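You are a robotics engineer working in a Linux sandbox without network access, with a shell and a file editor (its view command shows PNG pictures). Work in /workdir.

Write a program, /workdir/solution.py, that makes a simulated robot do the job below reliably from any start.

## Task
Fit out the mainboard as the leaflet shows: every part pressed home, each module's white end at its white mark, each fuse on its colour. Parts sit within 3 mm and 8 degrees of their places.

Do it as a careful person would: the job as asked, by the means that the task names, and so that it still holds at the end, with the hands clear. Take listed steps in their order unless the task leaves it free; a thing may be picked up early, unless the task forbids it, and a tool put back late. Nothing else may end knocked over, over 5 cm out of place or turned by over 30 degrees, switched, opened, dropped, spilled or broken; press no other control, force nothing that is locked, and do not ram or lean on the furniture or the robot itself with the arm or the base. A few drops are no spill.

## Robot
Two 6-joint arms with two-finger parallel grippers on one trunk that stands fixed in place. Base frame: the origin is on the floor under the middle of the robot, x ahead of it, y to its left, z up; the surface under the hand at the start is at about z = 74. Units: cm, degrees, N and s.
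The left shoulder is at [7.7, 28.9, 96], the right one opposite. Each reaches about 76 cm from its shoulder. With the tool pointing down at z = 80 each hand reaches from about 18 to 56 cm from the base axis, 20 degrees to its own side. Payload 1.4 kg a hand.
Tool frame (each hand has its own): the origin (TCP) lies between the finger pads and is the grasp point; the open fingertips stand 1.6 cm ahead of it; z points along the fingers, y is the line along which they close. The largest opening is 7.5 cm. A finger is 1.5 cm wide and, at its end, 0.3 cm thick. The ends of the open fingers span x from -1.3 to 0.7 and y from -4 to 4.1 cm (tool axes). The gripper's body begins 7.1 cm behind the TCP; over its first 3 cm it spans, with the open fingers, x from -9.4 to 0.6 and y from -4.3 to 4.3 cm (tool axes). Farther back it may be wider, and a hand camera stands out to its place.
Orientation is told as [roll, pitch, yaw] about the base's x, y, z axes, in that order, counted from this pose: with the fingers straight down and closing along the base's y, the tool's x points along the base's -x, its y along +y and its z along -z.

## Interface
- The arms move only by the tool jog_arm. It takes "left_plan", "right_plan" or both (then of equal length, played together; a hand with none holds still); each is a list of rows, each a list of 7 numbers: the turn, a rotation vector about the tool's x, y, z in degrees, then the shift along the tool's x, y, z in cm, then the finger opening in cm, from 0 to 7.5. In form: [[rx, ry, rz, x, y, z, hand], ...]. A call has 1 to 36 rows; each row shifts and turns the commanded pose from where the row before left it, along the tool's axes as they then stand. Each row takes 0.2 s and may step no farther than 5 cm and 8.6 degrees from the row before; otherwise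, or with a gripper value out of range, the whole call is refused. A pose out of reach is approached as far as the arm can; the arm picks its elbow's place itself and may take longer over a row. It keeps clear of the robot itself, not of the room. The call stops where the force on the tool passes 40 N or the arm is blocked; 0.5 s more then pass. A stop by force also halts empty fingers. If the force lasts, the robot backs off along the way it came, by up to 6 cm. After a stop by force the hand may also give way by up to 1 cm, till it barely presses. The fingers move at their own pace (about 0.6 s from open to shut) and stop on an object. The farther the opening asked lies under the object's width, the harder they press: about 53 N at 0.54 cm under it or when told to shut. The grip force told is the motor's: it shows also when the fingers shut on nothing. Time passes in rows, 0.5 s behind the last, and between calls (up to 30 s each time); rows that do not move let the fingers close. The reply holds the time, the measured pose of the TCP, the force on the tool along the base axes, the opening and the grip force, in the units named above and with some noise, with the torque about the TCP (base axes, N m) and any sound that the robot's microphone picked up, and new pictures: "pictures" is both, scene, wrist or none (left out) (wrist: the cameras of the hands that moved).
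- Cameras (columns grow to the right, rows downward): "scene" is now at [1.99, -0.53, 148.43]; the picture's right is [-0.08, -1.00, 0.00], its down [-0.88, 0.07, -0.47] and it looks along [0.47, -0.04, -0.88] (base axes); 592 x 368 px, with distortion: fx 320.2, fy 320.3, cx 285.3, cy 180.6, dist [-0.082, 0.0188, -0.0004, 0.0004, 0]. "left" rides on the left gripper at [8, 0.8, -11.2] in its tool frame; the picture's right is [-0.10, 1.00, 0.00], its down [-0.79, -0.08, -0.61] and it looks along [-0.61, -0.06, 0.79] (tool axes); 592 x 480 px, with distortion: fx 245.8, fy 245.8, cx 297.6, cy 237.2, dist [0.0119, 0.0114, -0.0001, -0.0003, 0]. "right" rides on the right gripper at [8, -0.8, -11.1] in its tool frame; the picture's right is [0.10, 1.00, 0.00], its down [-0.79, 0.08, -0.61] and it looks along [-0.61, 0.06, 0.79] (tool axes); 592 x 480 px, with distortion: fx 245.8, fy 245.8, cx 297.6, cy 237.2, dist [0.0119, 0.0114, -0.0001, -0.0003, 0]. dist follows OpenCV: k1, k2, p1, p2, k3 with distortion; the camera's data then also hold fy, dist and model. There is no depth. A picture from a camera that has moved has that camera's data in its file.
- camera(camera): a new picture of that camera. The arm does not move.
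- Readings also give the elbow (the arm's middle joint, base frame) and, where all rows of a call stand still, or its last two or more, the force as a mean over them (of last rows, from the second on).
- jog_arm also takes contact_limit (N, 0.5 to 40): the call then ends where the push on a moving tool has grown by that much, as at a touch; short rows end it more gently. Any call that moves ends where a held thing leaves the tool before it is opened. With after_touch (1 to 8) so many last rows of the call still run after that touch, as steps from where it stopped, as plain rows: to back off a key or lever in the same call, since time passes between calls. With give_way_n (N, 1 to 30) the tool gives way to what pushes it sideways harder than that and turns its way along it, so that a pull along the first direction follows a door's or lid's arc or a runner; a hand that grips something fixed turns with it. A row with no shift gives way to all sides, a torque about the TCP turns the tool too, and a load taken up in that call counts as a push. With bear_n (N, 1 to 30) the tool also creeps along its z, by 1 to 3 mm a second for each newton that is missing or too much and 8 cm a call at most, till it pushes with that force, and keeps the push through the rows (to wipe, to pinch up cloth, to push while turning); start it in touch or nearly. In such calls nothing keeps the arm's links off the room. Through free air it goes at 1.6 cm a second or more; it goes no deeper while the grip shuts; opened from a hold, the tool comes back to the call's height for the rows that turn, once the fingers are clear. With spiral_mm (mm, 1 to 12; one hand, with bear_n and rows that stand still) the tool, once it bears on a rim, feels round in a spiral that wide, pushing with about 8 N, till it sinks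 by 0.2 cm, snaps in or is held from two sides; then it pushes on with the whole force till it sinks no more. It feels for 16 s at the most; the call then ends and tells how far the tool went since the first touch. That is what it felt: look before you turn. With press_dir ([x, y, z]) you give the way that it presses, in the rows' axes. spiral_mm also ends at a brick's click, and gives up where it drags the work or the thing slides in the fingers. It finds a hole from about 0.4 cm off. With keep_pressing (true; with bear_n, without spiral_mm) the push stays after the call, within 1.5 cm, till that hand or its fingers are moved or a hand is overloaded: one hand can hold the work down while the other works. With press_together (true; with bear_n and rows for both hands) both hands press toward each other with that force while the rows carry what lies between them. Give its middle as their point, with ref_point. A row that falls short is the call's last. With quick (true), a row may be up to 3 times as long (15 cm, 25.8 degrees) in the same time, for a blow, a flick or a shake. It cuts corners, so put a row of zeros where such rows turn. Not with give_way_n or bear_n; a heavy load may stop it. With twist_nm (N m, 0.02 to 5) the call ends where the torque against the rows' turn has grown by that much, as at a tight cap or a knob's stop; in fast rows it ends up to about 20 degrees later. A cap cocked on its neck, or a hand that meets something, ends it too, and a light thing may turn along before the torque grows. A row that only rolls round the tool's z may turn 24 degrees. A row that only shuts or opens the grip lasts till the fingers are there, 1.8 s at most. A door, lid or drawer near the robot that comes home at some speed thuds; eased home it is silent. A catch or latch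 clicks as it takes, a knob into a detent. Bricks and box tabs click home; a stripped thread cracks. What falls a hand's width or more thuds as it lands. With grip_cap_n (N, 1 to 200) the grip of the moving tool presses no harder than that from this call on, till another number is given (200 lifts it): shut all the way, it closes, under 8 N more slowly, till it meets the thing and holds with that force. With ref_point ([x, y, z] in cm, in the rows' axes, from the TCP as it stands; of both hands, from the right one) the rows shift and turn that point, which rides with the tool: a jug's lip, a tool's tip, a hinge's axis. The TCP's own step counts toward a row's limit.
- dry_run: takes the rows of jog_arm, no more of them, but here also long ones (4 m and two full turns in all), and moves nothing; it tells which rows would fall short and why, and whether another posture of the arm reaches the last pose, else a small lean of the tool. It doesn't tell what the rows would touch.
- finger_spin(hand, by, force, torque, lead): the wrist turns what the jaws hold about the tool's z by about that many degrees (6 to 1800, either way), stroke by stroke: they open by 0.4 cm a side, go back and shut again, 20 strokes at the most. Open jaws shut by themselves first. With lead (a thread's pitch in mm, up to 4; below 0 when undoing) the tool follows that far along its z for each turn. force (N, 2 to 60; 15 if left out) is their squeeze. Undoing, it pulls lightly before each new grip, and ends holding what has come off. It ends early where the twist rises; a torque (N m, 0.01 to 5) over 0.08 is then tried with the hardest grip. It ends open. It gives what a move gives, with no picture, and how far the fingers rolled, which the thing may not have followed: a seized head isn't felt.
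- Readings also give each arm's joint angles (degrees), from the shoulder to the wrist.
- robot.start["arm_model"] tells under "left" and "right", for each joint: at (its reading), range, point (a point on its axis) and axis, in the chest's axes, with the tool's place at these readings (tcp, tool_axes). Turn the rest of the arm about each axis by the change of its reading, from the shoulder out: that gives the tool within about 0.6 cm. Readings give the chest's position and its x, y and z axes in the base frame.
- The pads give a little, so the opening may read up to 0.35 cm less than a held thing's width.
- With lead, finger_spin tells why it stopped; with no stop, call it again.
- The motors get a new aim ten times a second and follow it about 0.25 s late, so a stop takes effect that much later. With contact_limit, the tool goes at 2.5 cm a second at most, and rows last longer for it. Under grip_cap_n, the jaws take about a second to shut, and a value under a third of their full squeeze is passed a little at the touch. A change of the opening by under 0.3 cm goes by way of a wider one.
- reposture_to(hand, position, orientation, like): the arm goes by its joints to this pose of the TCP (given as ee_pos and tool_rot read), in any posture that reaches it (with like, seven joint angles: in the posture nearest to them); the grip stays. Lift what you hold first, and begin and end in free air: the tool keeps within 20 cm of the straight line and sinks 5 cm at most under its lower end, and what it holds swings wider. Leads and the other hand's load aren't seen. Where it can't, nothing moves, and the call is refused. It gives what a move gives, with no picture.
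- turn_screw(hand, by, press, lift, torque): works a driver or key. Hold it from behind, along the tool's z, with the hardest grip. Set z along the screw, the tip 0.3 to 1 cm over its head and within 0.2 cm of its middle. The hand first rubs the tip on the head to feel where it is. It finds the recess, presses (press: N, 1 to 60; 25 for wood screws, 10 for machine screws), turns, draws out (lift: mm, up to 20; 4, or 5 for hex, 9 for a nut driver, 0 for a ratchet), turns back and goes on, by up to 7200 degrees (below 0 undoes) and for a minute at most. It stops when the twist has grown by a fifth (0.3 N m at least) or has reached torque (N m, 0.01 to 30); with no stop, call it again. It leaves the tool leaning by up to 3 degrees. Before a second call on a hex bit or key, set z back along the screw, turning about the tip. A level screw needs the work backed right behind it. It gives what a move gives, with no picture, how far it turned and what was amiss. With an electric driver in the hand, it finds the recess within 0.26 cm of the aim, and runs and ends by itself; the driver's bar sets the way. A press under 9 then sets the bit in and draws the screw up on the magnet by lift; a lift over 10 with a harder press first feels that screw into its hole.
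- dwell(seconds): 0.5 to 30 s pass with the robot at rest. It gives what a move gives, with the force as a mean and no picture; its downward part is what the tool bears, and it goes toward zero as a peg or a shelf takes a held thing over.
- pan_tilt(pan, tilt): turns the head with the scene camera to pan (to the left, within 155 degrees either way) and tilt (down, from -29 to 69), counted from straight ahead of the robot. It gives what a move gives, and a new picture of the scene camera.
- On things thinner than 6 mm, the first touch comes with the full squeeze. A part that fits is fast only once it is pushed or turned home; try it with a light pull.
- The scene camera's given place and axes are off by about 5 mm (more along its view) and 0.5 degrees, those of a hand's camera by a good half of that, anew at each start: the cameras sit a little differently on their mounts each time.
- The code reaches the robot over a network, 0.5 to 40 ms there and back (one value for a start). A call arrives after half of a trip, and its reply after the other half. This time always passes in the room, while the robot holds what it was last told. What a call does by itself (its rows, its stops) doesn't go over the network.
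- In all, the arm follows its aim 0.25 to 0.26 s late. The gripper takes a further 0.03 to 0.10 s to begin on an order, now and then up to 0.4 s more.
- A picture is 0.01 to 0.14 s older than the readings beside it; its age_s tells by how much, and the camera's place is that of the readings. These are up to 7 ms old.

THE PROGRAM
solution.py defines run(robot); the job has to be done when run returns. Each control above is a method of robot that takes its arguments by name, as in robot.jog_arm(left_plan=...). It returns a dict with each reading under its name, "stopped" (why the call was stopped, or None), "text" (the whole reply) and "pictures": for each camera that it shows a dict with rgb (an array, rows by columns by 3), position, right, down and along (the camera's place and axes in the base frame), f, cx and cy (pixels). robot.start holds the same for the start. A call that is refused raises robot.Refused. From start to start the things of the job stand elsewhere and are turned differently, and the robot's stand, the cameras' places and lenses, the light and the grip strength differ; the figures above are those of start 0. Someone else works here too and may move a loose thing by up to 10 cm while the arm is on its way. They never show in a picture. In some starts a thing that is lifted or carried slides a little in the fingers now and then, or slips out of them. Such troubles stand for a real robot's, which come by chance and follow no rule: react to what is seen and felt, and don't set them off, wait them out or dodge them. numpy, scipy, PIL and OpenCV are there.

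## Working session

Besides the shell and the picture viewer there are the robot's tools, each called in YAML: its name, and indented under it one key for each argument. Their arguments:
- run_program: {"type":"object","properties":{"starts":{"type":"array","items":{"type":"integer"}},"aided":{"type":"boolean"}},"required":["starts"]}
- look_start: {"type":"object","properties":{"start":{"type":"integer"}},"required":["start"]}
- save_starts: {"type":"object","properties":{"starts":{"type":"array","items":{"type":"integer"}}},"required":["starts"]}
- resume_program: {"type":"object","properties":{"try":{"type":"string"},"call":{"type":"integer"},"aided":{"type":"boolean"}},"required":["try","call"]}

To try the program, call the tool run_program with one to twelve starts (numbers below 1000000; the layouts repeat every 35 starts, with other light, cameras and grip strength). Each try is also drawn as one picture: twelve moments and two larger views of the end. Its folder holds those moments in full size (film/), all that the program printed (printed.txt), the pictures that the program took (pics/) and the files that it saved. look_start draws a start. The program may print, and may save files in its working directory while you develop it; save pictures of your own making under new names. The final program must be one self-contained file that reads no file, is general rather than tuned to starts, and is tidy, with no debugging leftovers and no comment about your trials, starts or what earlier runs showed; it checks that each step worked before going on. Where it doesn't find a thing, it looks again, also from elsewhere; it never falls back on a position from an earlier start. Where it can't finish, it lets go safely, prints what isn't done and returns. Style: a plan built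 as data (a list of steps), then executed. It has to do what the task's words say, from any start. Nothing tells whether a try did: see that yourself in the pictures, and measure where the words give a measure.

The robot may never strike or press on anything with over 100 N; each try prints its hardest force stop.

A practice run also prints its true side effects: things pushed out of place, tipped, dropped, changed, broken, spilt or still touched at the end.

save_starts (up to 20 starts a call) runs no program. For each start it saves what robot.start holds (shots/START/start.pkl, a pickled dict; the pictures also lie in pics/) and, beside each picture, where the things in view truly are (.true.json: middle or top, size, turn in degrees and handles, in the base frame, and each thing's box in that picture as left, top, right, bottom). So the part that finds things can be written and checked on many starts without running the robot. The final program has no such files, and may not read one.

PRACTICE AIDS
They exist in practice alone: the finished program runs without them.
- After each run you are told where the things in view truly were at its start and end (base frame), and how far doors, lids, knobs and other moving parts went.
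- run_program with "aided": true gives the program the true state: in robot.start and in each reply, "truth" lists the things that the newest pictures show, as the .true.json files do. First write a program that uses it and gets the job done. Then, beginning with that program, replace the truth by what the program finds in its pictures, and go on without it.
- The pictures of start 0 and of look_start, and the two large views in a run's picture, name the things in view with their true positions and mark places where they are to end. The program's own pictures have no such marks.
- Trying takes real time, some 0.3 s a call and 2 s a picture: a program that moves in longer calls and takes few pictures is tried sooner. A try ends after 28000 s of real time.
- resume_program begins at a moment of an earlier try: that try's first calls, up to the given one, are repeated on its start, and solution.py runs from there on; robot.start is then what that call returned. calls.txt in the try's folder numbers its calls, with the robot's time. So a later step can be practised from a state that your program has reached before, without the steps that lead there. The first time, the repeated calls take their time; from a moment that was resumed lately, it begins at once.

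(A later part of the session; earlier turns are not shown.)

run_program:
  starts: [175,176,177,178,179,180,181,182,183,184,185,186]

```text
start 175: the program ran to its end; ended at 3123 s after 1197 calls; force stops 0; side effects: none; picture: runs/046_start175/film.png
truly, at the start (base frame, cm): processor module middle [52.2, 13.4, 74.7], turned -124.0 degrees; screen module middle [61.5, -5.0, 74.7], turned -133.0 degrees; driver module middle [30.0, 5.6, 75.1], turned -116.0 degrees; driver module middle [32.9, -0.3, 75.1], turned 141.0 degrees; driver module middle [54.1, 5.0, 75.1], turned 29.0 degrees; driver module middle [40.1, 15.0, 75.1], turned 148.0 degrees; driver module middle [59.5, 5.5, 75.1], turned -15.0 degrees; blue relay middle [48.8, -29.7, 75.1], turned 111.0 degrees; blue relay middle [42.5, -31.6, 75.1], turned -102.0 degrees; red fuse middle [24.9, 2.3, 74.2], turned 3.0 degrees; blue fuse middle [35.6, -13.5, 74.2], turned -106.0 degrees; yellow fuse middle [27.3, -1.5, 74.2], turned -25.0 degrees; terminal plug middle [30.4, 9.5, 75.0], turned -19.0 degrees; terminal plug middle [27.1, -28.2, 75.0], turned -34.0 degrees; terminal plug middle [34.9, -18.4, 75.0], turned 13.0 degrees; terminal plug middle [60.0, -16.2, 75.0], turned 12.0 degrees
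truly, at the end (base frame, cm): processor module middle [44.0, -1.0, 76.3], turned -90.0 degrees; screen module middle [43.8, -5.2, 76.3], turned -89.0 degrees; driver module middle [49.2, -5.5, 76.8], turned -90.0 degrees; driver module middle [49.2, -1.5, 76.7], turned -90.0 degrees; driver module middle [49.2, -9.5, 76.7], turned -90.0 degrees; driver module middle [40.1, 15.0, 75.1], turned 148.0 degrees; driver module middle [49.2, -13.5, 76.7], turned -90.0 degrees; blue relay middle [48.8, -29.7, 75.1], turned 111.0 degrees; blue relay middle [42.5, -31.6, 75.1], turned -102.0 degrees; red fuse middle [24.9, 2.3, 74.2], turned 3.0 degrees; blue fuse middle [35.6, -13.5, 74.2], turned -106.0 degrees; yellow fuse middle [27.3, -1.5, 74.2], turned -25.0 degrees; terminal plug middle [30.4, 9.5, 75.0], turned -19.0 degrees; terminal plug middle [27.1, -28.2, 75.0], turned -34.0 degrees; terminal plug middle [34.9, -18.4, 75.0], turned 13.0 degrees; terminal plug middle [60.0, -16.2, 75.0], turned 12.0 degrees
driver module 5: the driver module is not in its socket
driver module 5: the driver module is not in its socket
driver module 5: the driver module is not in its socket
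driver module 5: the driver module is not in its socket
driver module 5: the driver module is not in its socket
driver module 5: the driver module is not in its socket
driver module 5: the driver module is not in its socket
driver module 5: the driver module is not in its socket
driver module 5: the driver module is not in its socket
driver module 5: the driver module is not in its socket
driver module 5: the driver module is not in its socket
driver module 5: the driver module is not in its socket
driver module 5: the driver module is not in its socket
giving up on the driver module 5
Not done: driver module 5, relay 1, relay 2, red fuse, blue fuse, yellow fuse, terminal plug 1, terminal plug 2, terminal plug 3, terminal plug 4, terminal plug 5

start 176: the program ran to its end; ended at 1205 s after 643 calls; force stops 1, the hardest at 40 N; side effects: none; picture: runs/046_start176/film.png
truly, at the start (base frame, cm): processor module middle [48.6, 23.5, 74.7], turned -113.0 degrees; screen module middle [48.3, 14.7, 74.7], turned 86.0 degrees; driver module middle [26.9, 17.2, 75.1], turned -116.0 degrees; driver module middle [28.0, 24.5, 75.1], turned -88.0 degrees; driver module middle [31.2, 10.9, 75.1], turned 140.0 degrees; driver module middle [34.4, 16.3, 75.1], turned -81.0 degrees; driver module middle [52.6, 14.8, 75.1], turned 156.0 degrees; blue relay middle [39.2, -14.5, 75.1], turned 7.0 degrees; blue relay middle [48.5, -24.9, 75.1], turned -44.0 degrees; red fuse middle [28.7, 1.2, 74.2], turned -162.0 degrees; blue fuse middle [27.9, -12.6, 74.2], turned -47.0 degrees; yellow fuse middle [21.2, 2.8, 74.4], turned -2.0 degrees; terminal plug middle [30.9, -6.4, 75.0], turned -27.0 degrees; terminal plug middle [31.6, -20.0, 75.0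], turned 87.0 degrees; terminal plug middle [56.0, -4.3, 75.0], turned 84.0 degrees; terminal plug middle [55.6, 2.3, 75.0], turned 100.0 degrees
truly, at the end (base frame, cm): processor module middle [39.0, 9.0, 76.3], turned -90.0 degrees; screen module middle [38.8, 4.8, 76.3], turned -90.0 degrees; driver module middle [44.2, -7.5, 76.7], turned -90.0 degrees; driver module middle [44.2, -3.5, 76.7], turned -90.0 degrees; driver module middle [44.2, 0.5, 76.7], turned -90.0 degrees; driver module middle [44.2, 8.5, 76.7], turned -90.0 degrees; driver module middle [44.2, 4.5, 76.7], turned -90.0 degrees; blue relay middle [37.4, 0.0, 76.7], turned -90.0 degrees; blue relay middle [40.7, 0.0, 76.7], turned -91.0 degrees; red fuse middle [39.0, -3.9, 76.5], turned 89.0 degrees; blue fuse middle [39.0, -6.2, 76.5], turned 89.0 degrees; yellow fuse middle [39.0, -8.5, 76.5], turned 90.0 degrees; terminal plug middle [48.5, 8.5, 76.6], turned 91.0 degrees; terminal plug middle [48.5, -3.5, 76.6], turned 90.0 degrees; terminal plug middle [48.5, -7.5, 76.6], turned 90.0 degrees; terminal plug middle [48.5, 0.5, 76.6], turned 90.0 degrees
driver module 3: the driver module is no longer where it was
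The mainboard is fitted out.

start 177: the program ran to its end; ended at 1229 s after 713 calls; force stops 1, the hardest at 40 N; side effects: none; picture: runs/046_start177/film.png
truly, at the start (base frame, cm): processor module middle [54.9, 25.5, 74.7], turned 24.0 degrees; screen module middle [60.1, 23.1, 74.7], turned -166.0 degrees; driver module middle [31.7, 6.9, 75.1], turned -7.0 degrees; driver module middle [30.5, 26.4, 75.1], turned -104.0 degrees; driver module middle [49.3, 24.1, 75.1], turned 56.0 degrees; driver module middle [39.2, 27.7, 75.1], turned -111.0 degrees; driver module middle [41.8, 20.4, 75.1], turned 2.0 degrees; blue relay middle [37.3, -5.3, 75.1], turned 68.0 degrees; blue relay middle [60.8, -11.0, 75.1], turned 120.0 degrees; red fuse middle [27.1, 5.1, 74.2], turned 139.0 degrees; blue fuse middle [26.6, -8.1, 74.2], turned 68.0 degrees; yellow fuse middle [30.7, 18.4, 74.6], turned -109.0 degrees; terminal plug middle [52.9, -6.5, 75.0], turned -29.0 degrees; terminal plug middle [31.9, -2.4, 75.0], turned -103.0 degrees; terminal plug middle [60.2, -0.5, 75.0], turned -125.0 degrees; terminal plug middle [34.3, -11.6, 75.0], turned -117.0 degrees
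truly, at the end (base frame, cm): processor module middle [44.0, 14.0, 76.3], turned -90.0 degrees; screen module middle [43.8, 9.8, 76.3], turned -90.0 degrees; driver module middle [49.2, 5.5, 76.7], turned -90.0 degrees; driver module middle [49.2, -2.5, 76.7], turned -90.0 degrees; driver module middle [49.2, 1.5, 76.7], turned -90.0 degrees; driver module middle [49.2, 13.5, 76.7], turned -90.0 degrees; driver module middle [49.2, 9.5, 76.7], turned -90.0 degrees; blue relay middle [45.7, 5.1, 76.8], turned 90.0 degrees; blue relay middle [42.4, 5.0, 76.7], turned 91.0 degrees; terminal plug middle [53.5, -2.5, 76.6], turned -90.0 degrees; terminal plug middle [53.5, 9.5, 76.6], turned -90.0 degrees; terminal plug middle [53.5, 5.5, 76.6], turned -90.0 degrees; terminal plug middle [53.5, 13.5, 76.6], turned -90.0 degrees; terminal plug middle [53.5, 1.5, 76.6], turned -90.0 degrees; battery cover middle [32.0, 51.0, 74.9], turned -84.0 degrees; mailer left front ear middle [30.4, -46.1, 74.1], turned to -0.0 degrees (shut 90.0, open 0.0)
truly, parts that move: mailer left front ear turns from 90 (shut) to 0 (open) degrees: -0 at the start, -0 to -0 on the way, -0 at the end
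yellow fuse: the yellow fuse is not square in the fingers
terminal plug 5: the right hand fell short
The mainboard is fitted out.

start 178: the program ran to its end; ended at 1200 s after 647 calls; force stops 0; side effects: none; picture: runs/046_start178/film.png
truly, at the start (base frame, cm): processor module middle [54.4, 24.1, 74.7], turned -64.0 degrees; screen module middle [65.2, 6.6, 74.7], turned -58.0 degrees; driver module middle [40.3, 16.9, 75.1], turned -70.0 degrees; driver module middle [33.2, 20.7, 75.1], turned 128.0 degrees; driver module middle [56.4, 19.6, 75.1], turned 104.0 degrees; driver module middle [41.5, 11.6, 75.1], turned 179.0 degrees; driver module middle [41.8, 20.5, 75.1], turned -100.0 degrees; blue relay middle [36.0, 12.6, 75.1], turned 178.0 degrees; blue relay middle [63.0, -4.6, 75.1], turned -147.0 degrees; red fuse middle [31.1, 0.9, 74.2], turned -82.0 degrees; blue fuse middle [30.7, -14.3, 74.2], turned -98.0 degrees; yellow fuse middle [31.4, 10.4, 74.2], turned 61.0 degrees; terminal plug middle [68.2, -15.6, 75.0], turned -122.0 degrees; terminal plug middle [34.9, -9.2, 75.0], turned -10.0 degrees; terminal plug middle [36.2, -14.9, 75.0], turned 6.0 degrees; terminal plug middle [62.6, -12.6, 75.0], turned -17.0 degrees
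truly, at the end (base frame, cm): processor module middle [49.0, 9.0, 76.3], turned -90.0 degrees; screen module middle [48.8, 4.8, 76.3], turned -90.0 degrees; driver module middle [54.2, 0.5, 76.7], turned -90.0 degrees; driver module middle [54.2, -3.5, 76.7], turned -90.0 degrees; driver module middle [54.2, -7.5, 76.7], turned -90.0 degrees; driver module middle [54.2, 8.5, 76.7], turned -90.0 degrees; driver module middle [54.2, 4.5, 76.7], turned -90.0 degrees; blue relay middle [50.7, 0.0, 76.7], turned 90.0 degrees; blue relay middle [47.4, 0.0, 76.8], turned -89.0 degrees; yellow fuse middle [49.0, -8.5, 76.5], turned 90.0 degrees; terminal plug middle [58.5, -7.5, 76.6], turned -90.0 degrees; terminal plug middle [58.5, 8.5, 76.6], turned 90.0 degrees; terminal plug middle [58.5, 4.5, 76.7], turned 91.0 degrees; terminal plug middle [58.5, -3.5, 76.6], turned -90.0 degrees; terminal plug middle [58.5, 0.5, 76.6], turned 90.0 degrees; battery cover middle [37.0, 46.0, 74.9], turned -84.0 degrees
The mainboard is fitted out.

start 179: the program ran to its end; ended at 3065 s after 1132 calls; force stops 0; side effects: none; picture: runs/046_start179/film.png
truly, at the start (base frame, cm): processor module middle [65.3, 26.5, 74.7], turned 6.0 degrees; screen module middle [66.3, 9.0, 74.7], turned 153.0 degrees; driver module middle [36.7, 2.0, 75.1], turned 113.0 degrees; driver module middle [37.2, 7.9, 75.1], turned -126.0 degrees; driver module middle [41.5, 1.2, 75.1], turned -122.0 degrees; driver module middle [58.1, 12.4, 75.1], turned -49.0 degrees; driver module middle [44.5, 10.6, 75.1], turned -144.0 degrees; blue relay middle [50.1, -25.8, 75.1], turned 91.0 degrees; blue relay middle [48.2, -19.5, 75.1], turned 44.0 degrees; red fuse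 middle [34.9, -6.2, 74.4], turned -161.0 degrees; blue fuse middle [33.1, 1.4, 74.2], turned 150.0 degrees; yellow fuse middle [32.6, 8.7, 74.2], turned 112.0 degrees; terminal plug middle [62.2, -19.2, 75.0], turned -145.0 degrees; terminal plug middle [38.8, -23.2, 75.0], turned 73.0 degrees; terminal plug middle [38.0, 14.2, 75.0], turned 111.0 degrees; terminal plug middle [53.6, -30.5, 75.0], turned 84.0 degrees
truly, at the end (base frame, cm): processor module middle [49.0, 4.0, 76.3], turned -90.0 degrees; screen module middle [48.8, -0.2, 76.3], turned -90.0 degrees; driver module middle [43.4, 10.1, 75.1], turned -30.0 degrees; driver module middle [54.2, -0.5, 76.8], turned -90.0 degrees; driver module middle [54.2, 3.5, 76.8], turned -89.0 degrees; driver module middle [54.2, -8.5, 76.8], turned -90.0 degrees; driver module middle [54.2, -4.5, 76.8], turned -90.0 degrees; blue relay middle [50.1, -25.8, 75.1], turned 91.0 degrees; blue relay middle [48.2, -19.5, 75.1], turned 44.0 degrees; red fuse middle [34.9, -6.2, 74.4], turned -161.0 degrees; blue fuse middle [33.1, 1.4, 74.2], turned 150.0 degrees; yellow fuse middle [32.6, 8.7, 74.2], turned 112.0 degrees; terminal plug middle [62.2, -19.2, 75.0], turned -145.0 degrees; terminal plug middle [38.8, -23.2, 75.0], turned 73.0 degrees; terminal plug middle [38.0, 14.2, 75.0], turned 111.0 degrees; terminal plug middle [53.6, -30.5, 75.0], turned 84.0 degrees
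driver module 5: the driver module is no longer where it was
driver module 5: the driver module is not in its socket
driver module 5: the driver module is not in its socket
driver module 5: the driver module is not in its socket
driver module 5: the driver module is not in its socket
driver module 5: the driver module is not in its socket
driver module 5: the driver module is not in its socket
driver module 5: the driver module is not in its socket
driver module 5: the driver module is not in its socket
driver module 5: the driver module is not in its socket
driver module 5: the driver module is not in its socket
driver module 5: the driver module is not in its socket
driver module 5: the driver module is not in its socket
giving up on the driver module 5
Not done: driver module 5, relay 1, relay 2, red fuse, blue fuse, yellow fuse, terminal plug 1, terminal plug 2, terminal plug 3, terminal plug 4, terminal plug 5

start 180: the program ran to its end; ended at 1078 s after 600 calls; force stops 1, the hardest at 40 N; side effects: none; picture: runs/046_start180/film.png
truly, at the start (base frame, cm): processor module middle [62.7, 30.3, 74.7], turned 1.0 degrees; screen module middle [53.5, 19.8, 74.7], turned 177.0 degrees; driver module middle [29.2, 21.2, 75.1], turned -33.0 degrees; driver module middle [33.6, 22.3, 75.1], turned -103.0 degrees; driver module middle [38.5, 18.8, 75.1], turned 16.0 degrees; driver module middle [34.3, 16.6, 75.1], turned 75.0 degrees; driver module middle [48.3, 29.3, 75.1], turned 16.0 degrees; blue relay middle [59.0, -20.1, 75.1], turned 105.0 degrees; blue relay middle [51.3, -18.4, 75.1], turned 122.0 degrees; red fuse middle [34.3, -4.9, 74.2], turned -157.0 degrees; blue fuse middle [28.2, 9.3, 74.2], turned 156.0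 degrees; yellow fuse middle [28.5, 15.0, 74.2], turned 118.0 degrees; terminal plug middle [25.0, -4.1, 75.0], turned 66.0 degrees; terminal plug middle [60.4, -7.2, 75.0], turned 174.0 degrees; terminal plug middle [60.7, 5.2, 75.0], turned -164.0 degrees; terminal plug middle [61.4, 12.1, 75.0], turned -33.0 degrees
truly, at the end (base frame, cm): processor module middle [44.0, 14.0, 76.3], turned -90.0 degrees; screen module middle [43.8, 9.8, 76.3], turned -90.0 degrees; driver module middle [49.2, 9.5, 76.7], turned -90.0 degrees; driver module middle [49.2, 13.5, 76.8], turned -90.0 degrees; driver module middle [49.2, 1.5, 76.8], turned -90.0 degrees; driver module middle [49.2, -2.5, 76.7], turned -90.0 degrees; driver module middle [49.2, 5.5, 76.7], turned -90.0 degrees; blue relay middle [42.4, 5.0, 76.7], turned 90.0 degrees; blue relay middle [45.7, 5.0, 76.7], turned 89.0 degrees; red fuse middle [44.0, 1.1, 76.5], turned -90.0 degrees; blue fuse middle [44.0, -1.2, 76.6], turned 90.0 degrees; yellow fuse middle [44.0, -3.5, 76.5], turned 90.0 degrees; terminal plug middle [53.5, 5.5, 76.6], turned 90.0 degrees; terminal plug middle [53.5, -2.5, 76.6], turned -90.0 degrees; terminal plug middle [53.5, 1.5, 76.6], turned -90.0 degrees; terminal plug middle [53.5, 9.5, 76.7], turned -90.0 degrees
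The mainboard is fitted out.

start 181: the program ran to its end; ended at 1176 s after 684 calls; force stops 1, the hardest at 40 N; side effects: none; picture: runs/046_start181/film.png
truly, at the start (base frame, cm): processor module middle [65.6, 21.4, 74.7], turned 171.0 degrees; screen module middle [55.2, 26.1, 74.7], turned -114.0 degrees; driver module middle [30.4, 17.3, 75.1], turned -176.0 degrees; driver module middle [30.9, 30.1, 75.1], turned 174.0 degrees; driver module middle [36.7, 18.4, 75.1], turned 102.0 degrees; driver module middle [49.3, 28.6, 75.1], turned 81.0 degrees; driver module middle [37.2, 22.2, 75.1], turned 25.0 degrees; blue relay middle [36.6, -13.8, 75.1], turned -80.0 degrees; blue relay middle [55.3, -23.7, 75.1], turned 98.0 degrees; red fuse middle [35.5, -2.2, 74.2], turned 43.0 degrees; blue fuse middle [25.4, 0.8, 74.2], turned 143.0 degrees; yellow fuse middle [26.7, 9.1, 74.2], turned -94.0 degrees; terminal plug middle [41.0, -10.0, 75.0], turned -129.0 degrees; terminal plug middle [31.8, -9.0, 75.0], turned -22.0 degrees; terminal plug middle [36.2, -17.9, 75.0], turned -124.0 degrees; terminal plug middle [49.1, -13.8, 75.0], turned 1.0 degrees
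truly, at the end (base frame, cm): processor module middle [44.0, 14.0, 76.3], turned -90.0 degrees; screen module middle [43.8, 9.8, 76.3], turned -90.0 degrees; driver module middle [49.2, 13.5, 76.7], turned -90.0 degrees; driver module middle [49.2, 9.5, 76.8], turned -90.0 degrees; driver module middle [49.2, -2.5, 76.7], turned -90.0 degrees; driver module middle [49.2, 5.5, 76.7], turned -90.0 degrees; driver module middle [49.2, 1.5, 76.7], turned -90.0 degrees; blue relay middle [42.5, 5.0, 76.8], turned -90.0 degrees; blue relay middle [45.7, 5.0, 76.7], turned 90.0 degrees; terminal plug middle [53.5, 9.5, 76.6], turned -90.0 degrees; terminal plug middle [53.5, 13.5, 76.6], turned 91.0 degrees; terminal plug middle [53.5, 5.5, 76.6], turned -90.0 degrees; terminal plug middle [53.5, -2.5, 76.6], turned -90.0 degrees; terminal plug middle [53.5, 1.5, 76.6], turned -89.0 degrees; mailer left front ear middle [30.4, -46.1, 74.1], turned to -0.0 degrees (shut 90.0, open 0.0); battery cover middle [32.0, 51.0, 74.9], turned -84.0 degrees
truly, parts that move: mailer left front ear turns from 90 (shut) to 0 (open) degrees: -0 at the start, -0 to -0 on the way, -0 at the end
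blue fuse: the blue fuse is not in the hand
The mainboard is fitted out.

start 182: the program ran to its end; ended at 1300 s after 671 calls; force stops 0; side effects: none; picture: runs/046_start182/film.png
truly, at the start (base frame, cm): processor module middle [55.9, 22.6, 74.7], turned -73.0 degrees; screen module middle [62.7, 7.0, 74.7], turned 4.0 degrees; driver module middle [31.0, 1.6, 75.1], turned 51.0 degrees; driver module middle [37.5, 11.1, 75.1], turned -16.0 degrees; driver module middle [37.0, 6.8, 75.1], turned 96.0 degrees; driver module middle [42.1, 10.4, 75.1], turned -113.0 degrees; driver module middle [44.1, 6.1, 75.1], turned 36.0 degrees; blue relay middle [47.4, -24.5, 75.1], turned 67.0 degrees; blue relay middle [58.6, -24.2, 75.1], turned -124.0 degrees; red fuse middle [32.1, -5.2, 74.5], turned 10.0 degrees; blue fuse middle [30.4, -14.8, 74.2], turned 129.0 degrees; yellow fuse middle [30.4, 8.2, 74.2], turned 104.0 degrees; terminal plug middle [31.4, -33.3, 75.0], turned 62.0 degrees; terminal plug middle [43.6, -31.9, 75.0], turned -76.0 degrees; terminal plug middle [58.2, 2.7, 75.0], turned -108.0 degrees; terminal plug middle [25.1, -15.4, 75.0], turned -120.0 degrees
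truly, at the end (base frame, cm): processor module middle [44.0, -1.0, 76.3], turned -90.0 degrees; screen module middle [43.8, -5.2, 76.3], turned -90.0 degrees; driver module middle [49.2, -1.5, 76.7], turned -90.0 degrees; driver module middle [49.2, -5.5, 76.7], turned -90.0 degrees; driver module middle [49.2, -13.5, 76.7], turned -90.0 degrees; driver module middle [49.2, -9.5, 76.8], turned -90.0 degrees; driver module middle [49.2, -17.5, 76.7], turned -90.0 degrees; blue relay middle [45.8, -10.0, 76.8], turned 90.0 degrees; blue relay middle [42.4, -10.0, 76.7], turned -90.0 degrees; red fuse middle [44.0, -13.9, 76.5], turned 90.0 degrees; blue fuse middle [44.0, -16.2, 76.6], turned 89.0 degrees; yellow fuse middle [44.0, -18.5, 76.5], turned 89.0 degrees; terminal plug middle [53.5, -9.5, 76.6], turned -90.0 degrees; terminal plug middle [53.5, -5.5, 76.6], turned -91.0 degrees; terminal plug middle [53.5, -17.5, 76.6], turned -90.0 degrees; terminal plug middle [53.5, -13.5, 76.6], turned 89.0 degrees
screen module: the screen module is not between the fingers
driver module 4: the driver module is no longer where it was
red fuse: something new lies in the way
The mainboard is fitted out.

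start 183: the program ran to its end; ended at 1701 s after 853 calls; force stops 0; side effects: none; picture: runs/046_start183/film.png
truly, at the start (base frame, cm): processor module middle [67.1, 15.3, 74.7], turned -89.0 degrees; screen module middle [59.2, 25.2, 74.7], turned -51.0 degrees; driver module middle [38.3, 15.9, 75.1], turned 119.0 degrees; driver module middle [52.3, 25.7, 75.1], turned 84.0 degrees; driver module middle [62.3, 12.2, 75.1], turned 98.0 degrees; driver module middle [37.0, 26.9, 75.1], turned -91.0 degrees; driver module middle [54.1, 21.1, 75.1], turned -91.0 degrees; blue relay middle [54.0, -19.1, 75.1], turned -1.0 degrees; blue relay middle [38.9, -11.5, 75.1], turned 107.0 degrees; red fuse middle [37.8, 1.4, 74.2], turned -85.0 degrees; blue fuse middle [48.8, -17.0, 74.2], turned 154.0 degrees; yellow fuse middle [35.1, 11.3, 74.2], turned -96.0 degrees; terminal plug middle [68.9, -6.7, 75.0], turned 109.0 degrees; terminal plug middle [49.0, -9.6, 75.0], turned 18.0 degrees; terminal plug middle [47.2, 23.4, 75.0], turned -124.0 degrees; terminal plug middle [37.4, -20.8, 75.0], turned -32.0 degrees
truly, at the end (base frame, cm): processor module middle [49.0, 14.0, 76.3], turned -90.0 degrees; screen module middle [48.8, 9.8, 76.3], turned -90.0 degrees; driver module middle [54.2, 5.5, 76.7], turned -90.0 degrees; driver module middle [54.2, 1.5, 76.8], turned -91.0 degrees; driver module middle [54.2, -2.5, 76.7], turned -90.0 degrees; driver module middle [54.2, 13.5, 76.7], turned -90.0 degrees; driver module middle [54.2, 9.5, 76.8], turned -90.0 degrees; blue relay middle [47.4, 5.0, 76.8], turned -90.0 degrees; blue relay middle [50.7, 5.0, 76.8], turned 90.0 degrees; red fuse middle [49.0, 1.1, 76.6],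 turned 90.0 degrees; terminal plug middle [58.5, 1.5, 76.6], turned 90.0 degrees; terminal plug middle [58.5, 9.5, 76.6], turned 91.0 degrees; terminal plug middle [58.5, 13.5, 76.6], turned -89.0 degrees; terminal plug middle [58.5, -2.5, 76.6], turned -90.0 degrees; terminal plug middle [58.5, 5.5, 76.6], turned 89.0 degrees; mailer left front ear middle [35.4, -46.1, 74.1], turned to -0.0 degrees (shut 90.0, open 0.0)
truly, parts that move: mailer left front ear turns from 90 (shut) to 0 (open) degrees: -0 at the start, -0 to -0 on the way, -0 at the end
driver module 3: something new lies in the way
driver module 5: the driver module is no longer where it was
driver module 5: the driver module is no longer where it was
blue fuse: the blue fuse is not in the hand
terminal plug 4: the terminal plug sits too badly in the fingers
terminal plug 4: the terminal plug is not in its socket
The mainboard is fitted out.

start 184: the program ran to its end; ended at 1113 s after 625 calls; force stops 0; side effects: none; picture: runs/046_start184/film.png
truly, at the start (base frame, cm): processor module middle [50.5, 14.5, 74.7], turned -180.0 degrees; screen module middle [57.8, 8.4, 74.7], turned 95.0 degrees; driver module middle [34.4, 6.3, 75.1], turned 144.0 degrees; driver module middle [44.1, 6.3, 75.1], turned -67.0 degrees; driver module middle [36.0, 0.3, 75.1], turned -156.0 degrees; driver module middle [41.0, 11.0, 75.1], turned -101.0 degrees; driver module middle [56.3, 14.2, 75.1], turned 156.0 degrees; blue relay middle [56.1, -24.4, 75.1], turned -14.0 degrees; blue relay middle [28.0, -26.1, 75.1], turned 86.0 degrees; red fuse middle [26.1, -5.7, 74.2], turned 8.0 degrees; blue fuse middle [35.5, -3.9, 74.2], turned -93.0 degrees; yellow fuse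 middle [28.9, 7.2, 74.2], turned -29.0 degrees; terminal plug middle [44.1, -31.9, 75.0], turned 155.0 degrees; terminal plug middle [34.5, -19.1, 75.0], turned -19.0 degrees; terminal plug middle [35.6, -33.0, 75.0], turned 108.0 degrees; terminal plug middle [44.0, -26.0, 75.0], turned -166.0 degrees
truly, at the end (base frame, cm): processor module middle [44.0, -1.0, 76.3], turned -90.0 degrees; screen module middle [43.8, -5.2, 76.3], turned -90.0 degrees; driver module middle [49.2, -13.5, 76.7], turned -90.0 degrees; driver module middle [49.2, -1.5, 76.7], turned -90.0 degrees; driver module middle [49.2, -9.5, 76.7], turned -90.0 degrees; driver module middle [49.2, -5.5, 76.7], turned -90.0 degrees; driver module middle [49.2, -17.5, 76.8], turned -90.0 degrees; blue relay middle [45.7, -10.0, 76.8], turned 89.0 degrees; blue relay middle [42.4, -10.0, 76.7], turned 90.0 degrees; red fuse middle [44.0, -13.9, 76.5], turned 89.0 degrees; blue fuse middle [44.0, -16.2, 76.5], turned 89.0 degrees; yellow fuse middle [44.0, -18.5, 76.6], turned 89.0 degrees; terminal plug middle [53.5, -13.5, 76.6], turned 90.0 degrees; terminal plug middle [53.5, -1.5, 76.6], turned -90.0 degrees; terminal plug middle [53.5, -17.5, 76.6], turned -91.0 degrees; terminal plug middle [53.5, -5.5, 76.6], turned 89.0 degrees
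The mainboard is fitted out.

start 185: the program ran to its end; ended at 1073 s after 602 calls; force stops 1, the hardest at 40 N; side effects: none; picture: runs/046_start185/film.png
truly, at the start (base frame, cm): processor module middle [53.6, 8.5, 74.7], turned 161.0 degrees; screen module middle [43.5, 8.4, 74.7], turned -22.0 degrees; driver module middle [26.7, 2.4, 75.1], turned -42.0 degrees; driver module middle [35.7, 15.1, 75.1], turned -110.0 degrees; driver module middle [30.7, -2.8, 75.1], turned 140.0 degrees; driver module middle [40.0, 13.7, 75.1], turned -10.0 degrees; driver module middle [54.6, -5.9, 75.1], turned -43.0 degrees; blue relay middle [54.6, -26.7, 75.1], turned -85.0 degrees; blue relay middle [36.8, -28.3, 75.1], turned 158.0 degrees; red fuse middle [27.2, -24.7, 74.2], turned 134.0 degrees; blue fuse middle [22.7, -22.8, 74.2], turned -93.0 degrees; yellow fuse middle [22.7, -7.5, 74.4], turned 5.0 degrees; terminal plug middle [31.2, -22.2, 75.0], turned 53.0 degrees; terminal plug middle [55.7, -19.0, 75.0], turned -75.0 degrees; terminal plug middle [25.5, -28.6, 75.0], turned 5.0 degrees; terminal plug middle [26.7, -18.0, 75.0], turned -106.0 degrees
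truly, at the end (base frame, cm): processor module middle [39.0, -1.0, 76.3], turned -90.0 degrees; screen module middle [38.8, -5.2, 76.4], turned -90.0 degrees; driver module middle [44.2, -5.5, 76.7], turned -90.0 degrees; driver module middle [44.2, -17.5, 76.7], turned -90.0 degrees; driver module middle [44.2, -1.5, 76.7], turned -90.0 degrees; driver module middle [44.2, -13.5, 76.8], turned -90.0 degrees; driver module middle [44.2, -9.5, 76.8], turned -90.0 degrees; blue relay middle [37.4, -10.0, 76.7], turned -88.0 degrees; blue relay middle [40.7, -10.0, 76.7], turned 90.0 degrees; red fuse middle [39.0, -13.9, 76.5], turned 89.0 degrees; blue fuse middle [39.0, -16.2, 76.6], turned 90.0 degrees; yellow fuse middle [39.0, -18.5, 76.5], turned 89.0 degrees; terminal plug middle [48.5, -5.5, 76.6], turned 90.0 degrees; terminal plug middle [48.5, -9.5, 76.6], turned -90.0 degrees; terminal plug middle [48.5, -1.5, 76.6], turned 90.0 degrees; terminal plug middle [48.5, -17.5, 76.6], turned -90.0 degrees
processor module: the processor module is not between the fingers
The mainboard is fitted out.

start 186: the program ran to its end; ended at 1175 s after 636 calls; force stops 0; side effects: none; picture: runs/046_start186/film.png
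truly, at the start (base frame, cm): processor module middle [53.1, 21.6, 74.7], turned 22.0 degrees; screen module middle [52.7, 13.4, 74.7], turned -24.0 degrees; driver module middle [28.9, 5.5, 75.1], turned 31.0 degrees; driver module middle [25.3, 14.8, 75.1], turned -87.0 degrees; driver module middle [33.2, 17.0, 75.1], turned 73.0 degrees; driver module middle [42.8, 20.9, 75.1], turned 53.0 degrees; driver module middle [39.8, 9.7, 75.1], turned 97.0 degrees; blue relay middle [22.3, -30.8, 75.1], turned 28.0 degrees; blue relay middle [46.1, -16.7, 75.1], turned 48.0 degrees; red fuse middle [25.7, -14.0, 74.2], turned 112.0 degrees; blue fuse middle [21.3, 1.1, 74.2], turned -124.0 degrees; yellow fuse middle [30.8, -4.4, 75.5], turned -93.0 degrees; terminal plug middle [25.2, -3.6, 75.0], turned -9.0 degrees; terminal plug middle [24.4, -18.0, 75.0], turned 104.0 degrees; terminal plug middle [55.7, 1.1, 75.0], turned 108.0 degrees; terminal plug middle [39.4, -20.2, 75.0], turned 47.0 degrees
truly, at the end (base frame, cm): processor module middle [39.0, 4.0, 76.3], turned -90.0 degrees; screen module middle [38.8, -0.2, 76.3], turned -90.0 degrees; driver module middle [44.2, 3.5, 76.7], turned -90.0 degrees; driver module middle [44.2, -12.5, 76.7], turned -90.0 degrees; driver module middle [44.2, -0.5, 76.7], turned -90.0 degrees; driver module middle [44.2, -8.5, 76.7], turned -90.0 degrees; driver module middle [44.2, -4.5, 76.7], turned -90.0 degrees; blue relay middle [40.7, -5.0, 76.7], turned 91.0 degrees; blue relay middle [37.4, -5.0, 76.8], turned 90.0 degrees; red fuse middle [39.0, -8.9, 76.6], turned 91.0 degrees; blue fuse middle [39.0, -11.2, 76.5], turned 90.0 degrees; yellow fuse middle [39.0, -13.5, 76.5], turned -90.0 degrees; terminal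 plug middle [48.5, -0.5, 76.7], turned -89.0 degrees; terminal plug middle [48.5, -12.5, 76.6], turned -89.0 degrees; terminal plug middle [48.5, -8.5, 76.6], turned 90.0 degrees; terminal plug middle [48.5, 3.5, 76.6], turned 90.0 degrees
red fuse: the red fuse is not in the hand
The mainboard is fitted out.
```

```bash
cd /workdir; ls runs/046_start175/pics | wc -l; sed -n '/^class View/,/^def upright/p' src/s3_vision.py
```

```text
1208
class View:
    """A picture without its lens distortion and colour cast, and where it was taken from."""

    def __init__(self, picture, pose, hand=()):
        self.pose, self.own_hand = pose, [(shape, inverse(pose) @ its_pose) for shape, its_pose in hand]
        self.f, self.centre = picture["f"], np.array([picture["cx"], picture["cy"]])
        self.size = np.array(picture["rgb"].shape[1::-1])
        lens = np.array([[self.f, 0, picture["cx"]], [0, picture.get("fy", self.f), picture["cy"]], [0, 0, 1]])
        ideal = np.array([[self.f, 0, picture["cx"]], [0, self.f, picture["cy"]], [0, 0, 1]])
        maps = cv2.initUndistortRectifyMap(lens, np.array(picture.get("dist", [0] * 5), float), None, ideal,
                                           tuple(self.size), cv2.CV_32FC1)
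        self.rgb = cv2.remap(picture["rgb"].astype("f4"), *maps, cv2.INTER_CUBIC, None, cv2.BORDER_REPLICATE)
        self.covered = self.mask([corners for shape, its_pose in hand for corners in carry(its_pose, shape.corners)], 3)
        self.covered |= ~self.holds(np.dstack(maps), 0)
        self.balance()

    def hide_shelf(self):
        pixels = np.moveaxis(np.indices(self.size), 0, -1)
        for height in SHELF_Z:
            self.covered |= self.on_level(pixels, min(height, self.eye[2] - 0.1))[..., 0].T < SHELF_EDGE + 0.3

    def balance(self):
        """Scale the colours so that the bare table, the warmest of the wide pale surfaces, has its usual one."""
        pixels = np.moveaxis(np.indices(self.size)[:, ::4, ::4], 0, -1)
        below = (norm(self.on_level(pixels, TABLE)[..., :2] - [45, 0]) < 45).T
        colours = self.rgb[::4, ::4][below & ~self.covered[::4, ::4]]
        red, green, blue = colours.T
        woody = colours[(red > 0.98 * green) & (red < 1.4 * green) & (blue < 0.87 * red) & (blue > 0.48 * green) & (green > 55)]
        if len(woody) > 200:
            warmth = np.log(woody[:, 0] / woody[:, 2])
            wood = np.median(woody[abs(warmth - np.percentile(warmth, 75)) < 0.08], 0)
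            self.rgb *= (COLOURS[PAINT["table"]] / wood).astype("f4")

    @property
    def hand(self):
        return [(shape, self.pose @ pose) for shape, pose in self.own_hand]

    @property
    def eye(self):
        return self.pose[:3, 3]

    def project(self, points):
        local = (np.asarray(points, float) - self.eye) @ self.pose[:3, :3]
        return self.centre + self.f * local[..., :2] / np.maximum(local[..., 2:], 0.2), local[..., 2]

    def outline(self, points):
        return cv2.convexHull(self.project(points)[0].round().astype("i4"))

    def rays(self, pixels):
        flat = (np.asarray(pixels, float) - self.centre) / self.f
        return np.concatenate([flat, np.ones_like(flat[..., :1])], -1) @ self.pose[:3, :3].T

    def on_level(self, pixels, height):
        """Where the rays of some pixels come down to a height."""
        rays = self.rays(pixels)
        return self.eye + rays * (height - self.eye[2]) / np.minimum(rays[..., 2:], -1e-3)

    def merit(self, points):
        """How well points show: 1 from 22 cm and steeply above, less from farther and flatter."""
        return plainness(points - self.eye) * self.sees(points, 12)

    def holds(self, pixels, margin=4):
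        return ((pixels > margin) & (pixels < self.size - 1 - margin)).all(-1)

    def sees(self, points, margin=4):
        """Whether points are in the picture and not behind the hand."""
        pixels, depth = self.project(points)
        return self.holds(pixels, margin) & (depth > 2) & ~self.read_off(self.covered, pixels)

    def read_off(self, image, pixels):
        return image[tuple(np.moveaxis(np.clip(pixels, 0, self.size - 1).astype(int), -1, 0)[::-1])]

    def mask(self, solids, margin):
        """Where some convex solids appear, widened by so many pixels."""
        mask = np.zeros(self.rgb.shape[:2], "u1")
        for corners in solids:
            if self.project(corners)[1].max() > 1:
                cv2.fillConvexPoly(mask, self.outline(corners), 1)
        return cv2.dilate(mask, cv2.getStructuringElement(cv2.MORPH_ELLIPSE, (2 * margin + 1,) * 2)) > 0

    @cached_property
    def bare(self):
        """Where the picture shows the table's wood."""
        red, green, blue = np.log(cv2.GaussianBlur(self.rgb, (0, 0), 1).clip(0) + 10).transpose(2, 0, 1)
        woody = (abs(red - blue - 0.43) < 0.2) & (abs(red - green - 0.34 * (red - blue)) < 0.06) & (green > np.log(80))
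        _, labels, stats, _ = cv2.connectedComponentsWithStats(cv2.morphologyEx(woody.astype("u1"), cv2.MORPH_OPEN, np.ones((3, 3))))
        return (labels > 0) & (stats[labels, cv2.CC_STAT_AREA] > 300)

    def shows_table(self, points, things):
        """Whether the rays through points end on the bare table or on one of some known things."""
        known = self.bare | self.mask([corners for shape, pose in things for corners in carry(pose, shape.corners)], 5)
        return self.sees(points) & self.read_off(known, self.project(points)[0])

    def blobs(self, hues, things, height):
        """The hue, the middle at a height, and the area of each coloured patch that no known thing accounts for."""
        likeness = LIKENESS[tuple(np.moveaxis(np.clip(self.rgb // 4, 0, 63).astype(int), -1, 0))]
        plain, known = np.maximum(likeness[..., PAINT["table"]], 0.4), np.zeros(likeness.shape, bool)
        for paint in {paint for shape, _ in things for paint in shape.paints}:
            solids = [corners for shape, pose in things for corners in carry(pose, shape.corners[shape.paints == paint])]
            known[..., paint] = self.mask(solids, 3)
        plain = np.maximum(plain, 1.3 * (known * likeness).max(-1))
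        for hue in hues:
            paints = [PAINT[paint] for paint in hue]
            odd = (likeness[..., paints].max(-1) > plain) & ~known[..., paints].any(-1)
            odd = cv2.morphologyEx((odd & ~self.covered).astype("u1"), cv2.MORPH_OPEN, np.ones((2, 2)))
            _, _, stats, middles = cv2.connectedComponentsWithStats(cv2.morphologyEx(odd, cv2.MORPH_CLOSE, np.ones((7, 7))))
            spots = self.on_level(middles[1:], height)
            areas = stats[1:, cv2.CC_STAT_AREA] * (self.project(spots)[1] / self.f) ** 2 / norm(self.rays(middles[1:]))
            yield from ((hue, spot, area) for spot, area in zip(spots, areas))

    def likeness(self, pixels):
        """How well each paint explains the colours at a grid of pixels; nothing where they are hidden."""
        grid = np.asarray(pixels, "f4")
        rgb = cv2.remap(self.rgb, grid, None, cv2.INTER_LINEAR)
        shown = cv2.remap((~self.covered).astype("u1"), grid, None, cv2.INTER_NEAREST)
        return LIKENESS[tuple(np.moveaxis(np.clip(rgb // 4, 0, 63).astype(int), -1, 0))] * shown[..., None]


def cast(things, eye, rays):
    """Like Shape.cast for a list of (shape, pose); what hits none of them sees the table."""
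    reach, paint = np.full(len(rays), np.inf), np.full(len(rays), PAINT["table"])
    for shape, pose in things:
        its_reach, its_paint = shape.cast(carry(inverse(pose), eye), rays @ pose[:3, :3])
        paint = np.where(its_reach < reach, its_paint, paint)
        reach = np.minimum(reach, its_reach)
    return reach, paint


@dataclass
class Edges:
    """Where a picture shows the edges of a model, measured across each edge in pixels."""
    index: np.ndarray
    offset: np.ndarray
    weight: np.ndarray
    slopes: np.ndarray  # the offset that each part of a twist of the model, and a blur bias, explains


def find_edges(view, shape, pose, others, search):
    """Look up to `search` pixels to either side of each visible edge for its change of colour."""
    things, eye = [(shape, pose), *others, *view.hand], view.eye
    points = carry(pose, shape.edge_points)
    pixels, depth = view.project(points)
    index = np.flatnonzero(view.holds(pixels) & (depth > 2))
    index = index[cast(things, eye, points[index] - eye)[0] > 1 - 0.01 / depth[index]]
    rays = points[index] - eye
    across = np.cross(unit(rays), shape.edge_ways[index] @ pose[:3, :3].T)
    aside = unit(across) * depth[index, None] / view.f
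    sides = cast(things, eye, np.vstack([rays + k * aside for k in (-1.2, -0.5, -0.03, 0.03, 0.5, 1.2)]))[1].reshape(6, -1)
    keep = (sides[0] == sides[1]) & (sides[2] != sides[3]) & (sides[4] == sides[5]) & (sides[0] != sides[5])
    keep &= (sides != PAINT["pin"]).all(0) & (norm(across) > 0.3)
    index, across, sides = index[keep], unit(across[keep]), sides[:, keep]
    if not len(index):
        return Edges(index, np.zeros(0), np.zeros(0), np.zeros((0, 7)))
    gradient = (across @ view.pose[:3, :3])[:, :2]
    normal = unit(gradient)
    steps = np.arange(-search - 1.5, search + 1.51, 0.5)
    profile = 0
    for along in (-0.8, 0, 0.8):
        grid = (pixels[index] + along * normal[:, ::-1] * [1, -1])[:, None] + steps[:, None] * normal[:, None]
        profile = profile + cv2.remap(view.rgb, grid.astype("f4"), None, cv2.INTER_CUBIC, None, cv2.BORDER_REPLICATE) / 3
    expected = unit(COLOURS[sides[5]] - COLOURS[sides[0]])
    change = profile[:, 4:] - profile[:, :-4]
    response = (change * expected[:, None]).sum(2)
    inner, steps = response[:, 1:-1], steps[3:-3]
    peaks = (inner >= response[:, :-2]) & (inner > response[:, 2:]) & (inner > 6)
    merit = peaks * np.abs(inner) ** 1.5 / (norm(change)[:, 1:-1] + 1e-6) * np.exp(-0.5 * (steps / search) ** 2)
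    best, rows = merit.argmax(1), np.arange(len(index))
    before, peak, after = (response[rows, best + k] for k in range(3))
    found = merit.max(1) > 0
    offset = found * (steps[best] + 0.25 * (before - after) / np.minimum(before - 2 * peak + after, -1e-6))
    push = across @ pose[:3, :3] * (view.f / depth[index] / norm(gradient))[:, None]
    lever = np.radians(np.cross(shape.edge_points[index] - shape.middle, push))
    return Edges(index, offset, found * np.clip(peak / 30, 0, 1), np.c_[push, lever, expected.sum(1) / 3 ** 0.5])


@dataclass
class Fit:
    pose: np.ndarray
    share: float  # of the edge points in sight, the share that lies on an edge of the picture
    count: int
    shifts: np.ndarray  # how far from the pose each view has the shape


def fit(shape, pose, views, others=(), slack=None, searches=(4, 3, 2, 2), shifts=None):
    """Move a shape until its edges lie on those in the views.

    `slack` is the covariance (or the six deviations) of a twist about the shape's middle, along
    the base's axes, by which it may plausibly move.  Views that disagree a little on where things
    are each get a shift of their own, starting from the given `shifts`.
    """
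    slack = np.array([2, 2, 2, 10, 10, 10.0]) if slack is None else np.asarray(slack, float)
    slack = np.diag(slack ** 2) if slack.ndim == 1 else slack
    centre, drift = frame(shape.middle), 1e-4 if shifts is None else 0.25
    expected, shifts = pose @ centre, np.zeros((len(views), 3)) if shifts is None else shifts
    for search in searches:
        found = [find_edges(view, shape, shifted(pose, shift), others, search) for view, shift in zip(views, shifts)]
        offset, weight, slopes = (np.concatenate([getattr(e, k) for e in found]) for k in ("offset", "weight", "slopes"))
        slopes = np.c_[slopes, block_diag(*[e.slopes[:, :3] @ pose[:3, :3].T for e in found])]
        axes = np.kron(np.eye(2), pose[:3, :3])
        prior = block_diag(axes.T @ np.linalg.inv(slack) @ axes, 1 / 0.2 ** 2, np.eye(shifts.size) / drift ** 2)
        pull = prior @ np.r_[twist_between(pose @ centre, expected) @ axes, 0, -shifts.ravel()]
        step = np.zeros(len(prior))
        for scale in np.maximum(search / np.array([1.5, 2, 3, 4, 5, 6, 6]), 0.4):
            trust = weight / (1 + ((offset - slopes @ step) / scale) ** 2) / (1.5 * scale) ** 2
            step = np.linalg.solve(slopes.T @ (slopes * trust[:, None]) + prior, slopes.T @ (trust * offset) + pull)
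        pose, shifts = pose @ centre @ nudge(step) @ inverse(centre), shifts + step[7:].reshape(-1, 3)
    good = (weight > 0) & (np.abs(offset - slopes @ step) < 0.7)
    return Fit(pose, good.sum() / max(len(good), 1), good.sum(), shifts)


class Patch:
    """A piece of a view, on a coarse grid, in which poses of shapes are tried out by their colours."""

    def __init__(self, view, points, reach, others=(), cells=34):
        self.view = view
        pixels, depth = view.project(points)
        low, high = np.maximum(pixels.min(0), -40), np.minimum(pixels.max(0), view.size + 40)
        self.stride = max(0.8, np.sqrt(np.prod(np.maximum(high - low, 8))) / cells)
        self.margin = int(np.ceil(reach * view.f / max(depth.mean(), 5) / self.stride))
        counts = np.maximum((high - low) // self.stride, 2) + 2 * self.margin + 1
        grid = low + self.stride * (np.stack(np.meshgrid(*map(np.arange, counts)), -1) - self.margin)
        self.inner = (slice(self.margin, -self.margin),) * 2
        self.rays = view.rays(grid[self.inner])
        self.likeness = view.likeness(grid)
        self.shown = (self.likeness.sum(2) > 0).astype("f4")
        reach, behind = cast(others, view.eye, view.rays(grid).reshape(-1, 3))
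        plain = np.take_along_axis(self.likeness, behind.reshape(*grid.shape[:2], 1), 2)[..., 0]
        self.plain = np.maximum(plain, self.likeness[..., PAINT["table"]])

    def paints(self, shape, pose):
        return cast([(shape, pose)], self.view.eye, self.rays.reshape(-1, 3))[1].reshape(self.rays.shape[:2])

    def slide(self, shape, pose, weights=None):
        """Slide a pose sideways to where it best explains the patch; give its merit and the new pose."""
        paints = self.paints(shape, pose)
        merit = np.zeros((2 * self.margin + 1,) * 2, "f4")
        for paint in set(np.unique(paints)) - {PAINT["table"], PAINT["pin"]}:
            gain = (self.likeness[..., paint] - self.plain) * (weights or {}).get(paint, 1)
            merit += cv2.matchTemplate(gain, (paints == paint).astype("f4"), cv2.TM_CCORR)
        _, best, _, where = cv2.minMaxLoc(merit)
        middle = carry(pose, shape.middle)
        pixel = self.view.project(middle)[0] + (np.array(where) - self.margin) * self.stride
        return best * self.stride ** 2, shifted(pose, self.view.on_level(pixel, middle[2]) - middle)

    def agreement(self, shape, pose, hue):
        """From 0 to 1: how well each of a pose's paints matches the patch, with none of its hue left over around it."""
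        paints = self.paints(shape, pose)
        likeness, plain, shown = self.likeness[self.inner], self.plain[self.inner], self.shown[self.inner]
        body = (paints != PAINT["table"]) & (paints != PAINT["pin"])
        matched = np.take_along_axis(likeness, paints[..., None], 2)[..., 0]
        areas, sums = (np.bincount(paints[body], values[body], len(PAINT)) for values in (shown, matched))
        weights = np.sqrt(areas) * np.where(np.arange(len(PAINT)) == PAINT["white"], 1.5, 1)
        match = np.exp(weights @ np.log(0.05 + sums / (areas + 1e-6)) / (weights.sum() + 1e-6))
        width = max(2, round(0.22 * np.sqrt(body.sum())))
        ring = cv2.dilate(body.astype("u1"), np.ones((2 * width + 1,) * 2)) > cv2.dilate(body.astype("u1"), np.ones((3, 3)))
        spill = (ring * np.clip(likeness[..., PAINT[hue]] - plain, 0, 1)).sum()
        return match * areas.sum() / (areas.sum() + 2.5 * spill + 0.5 * (body * (1 - shown)).sum() + 1)


def foot(shape, pose):
    return carry(pose, shape.points)[:, 2].min()


def upright(pose):
```

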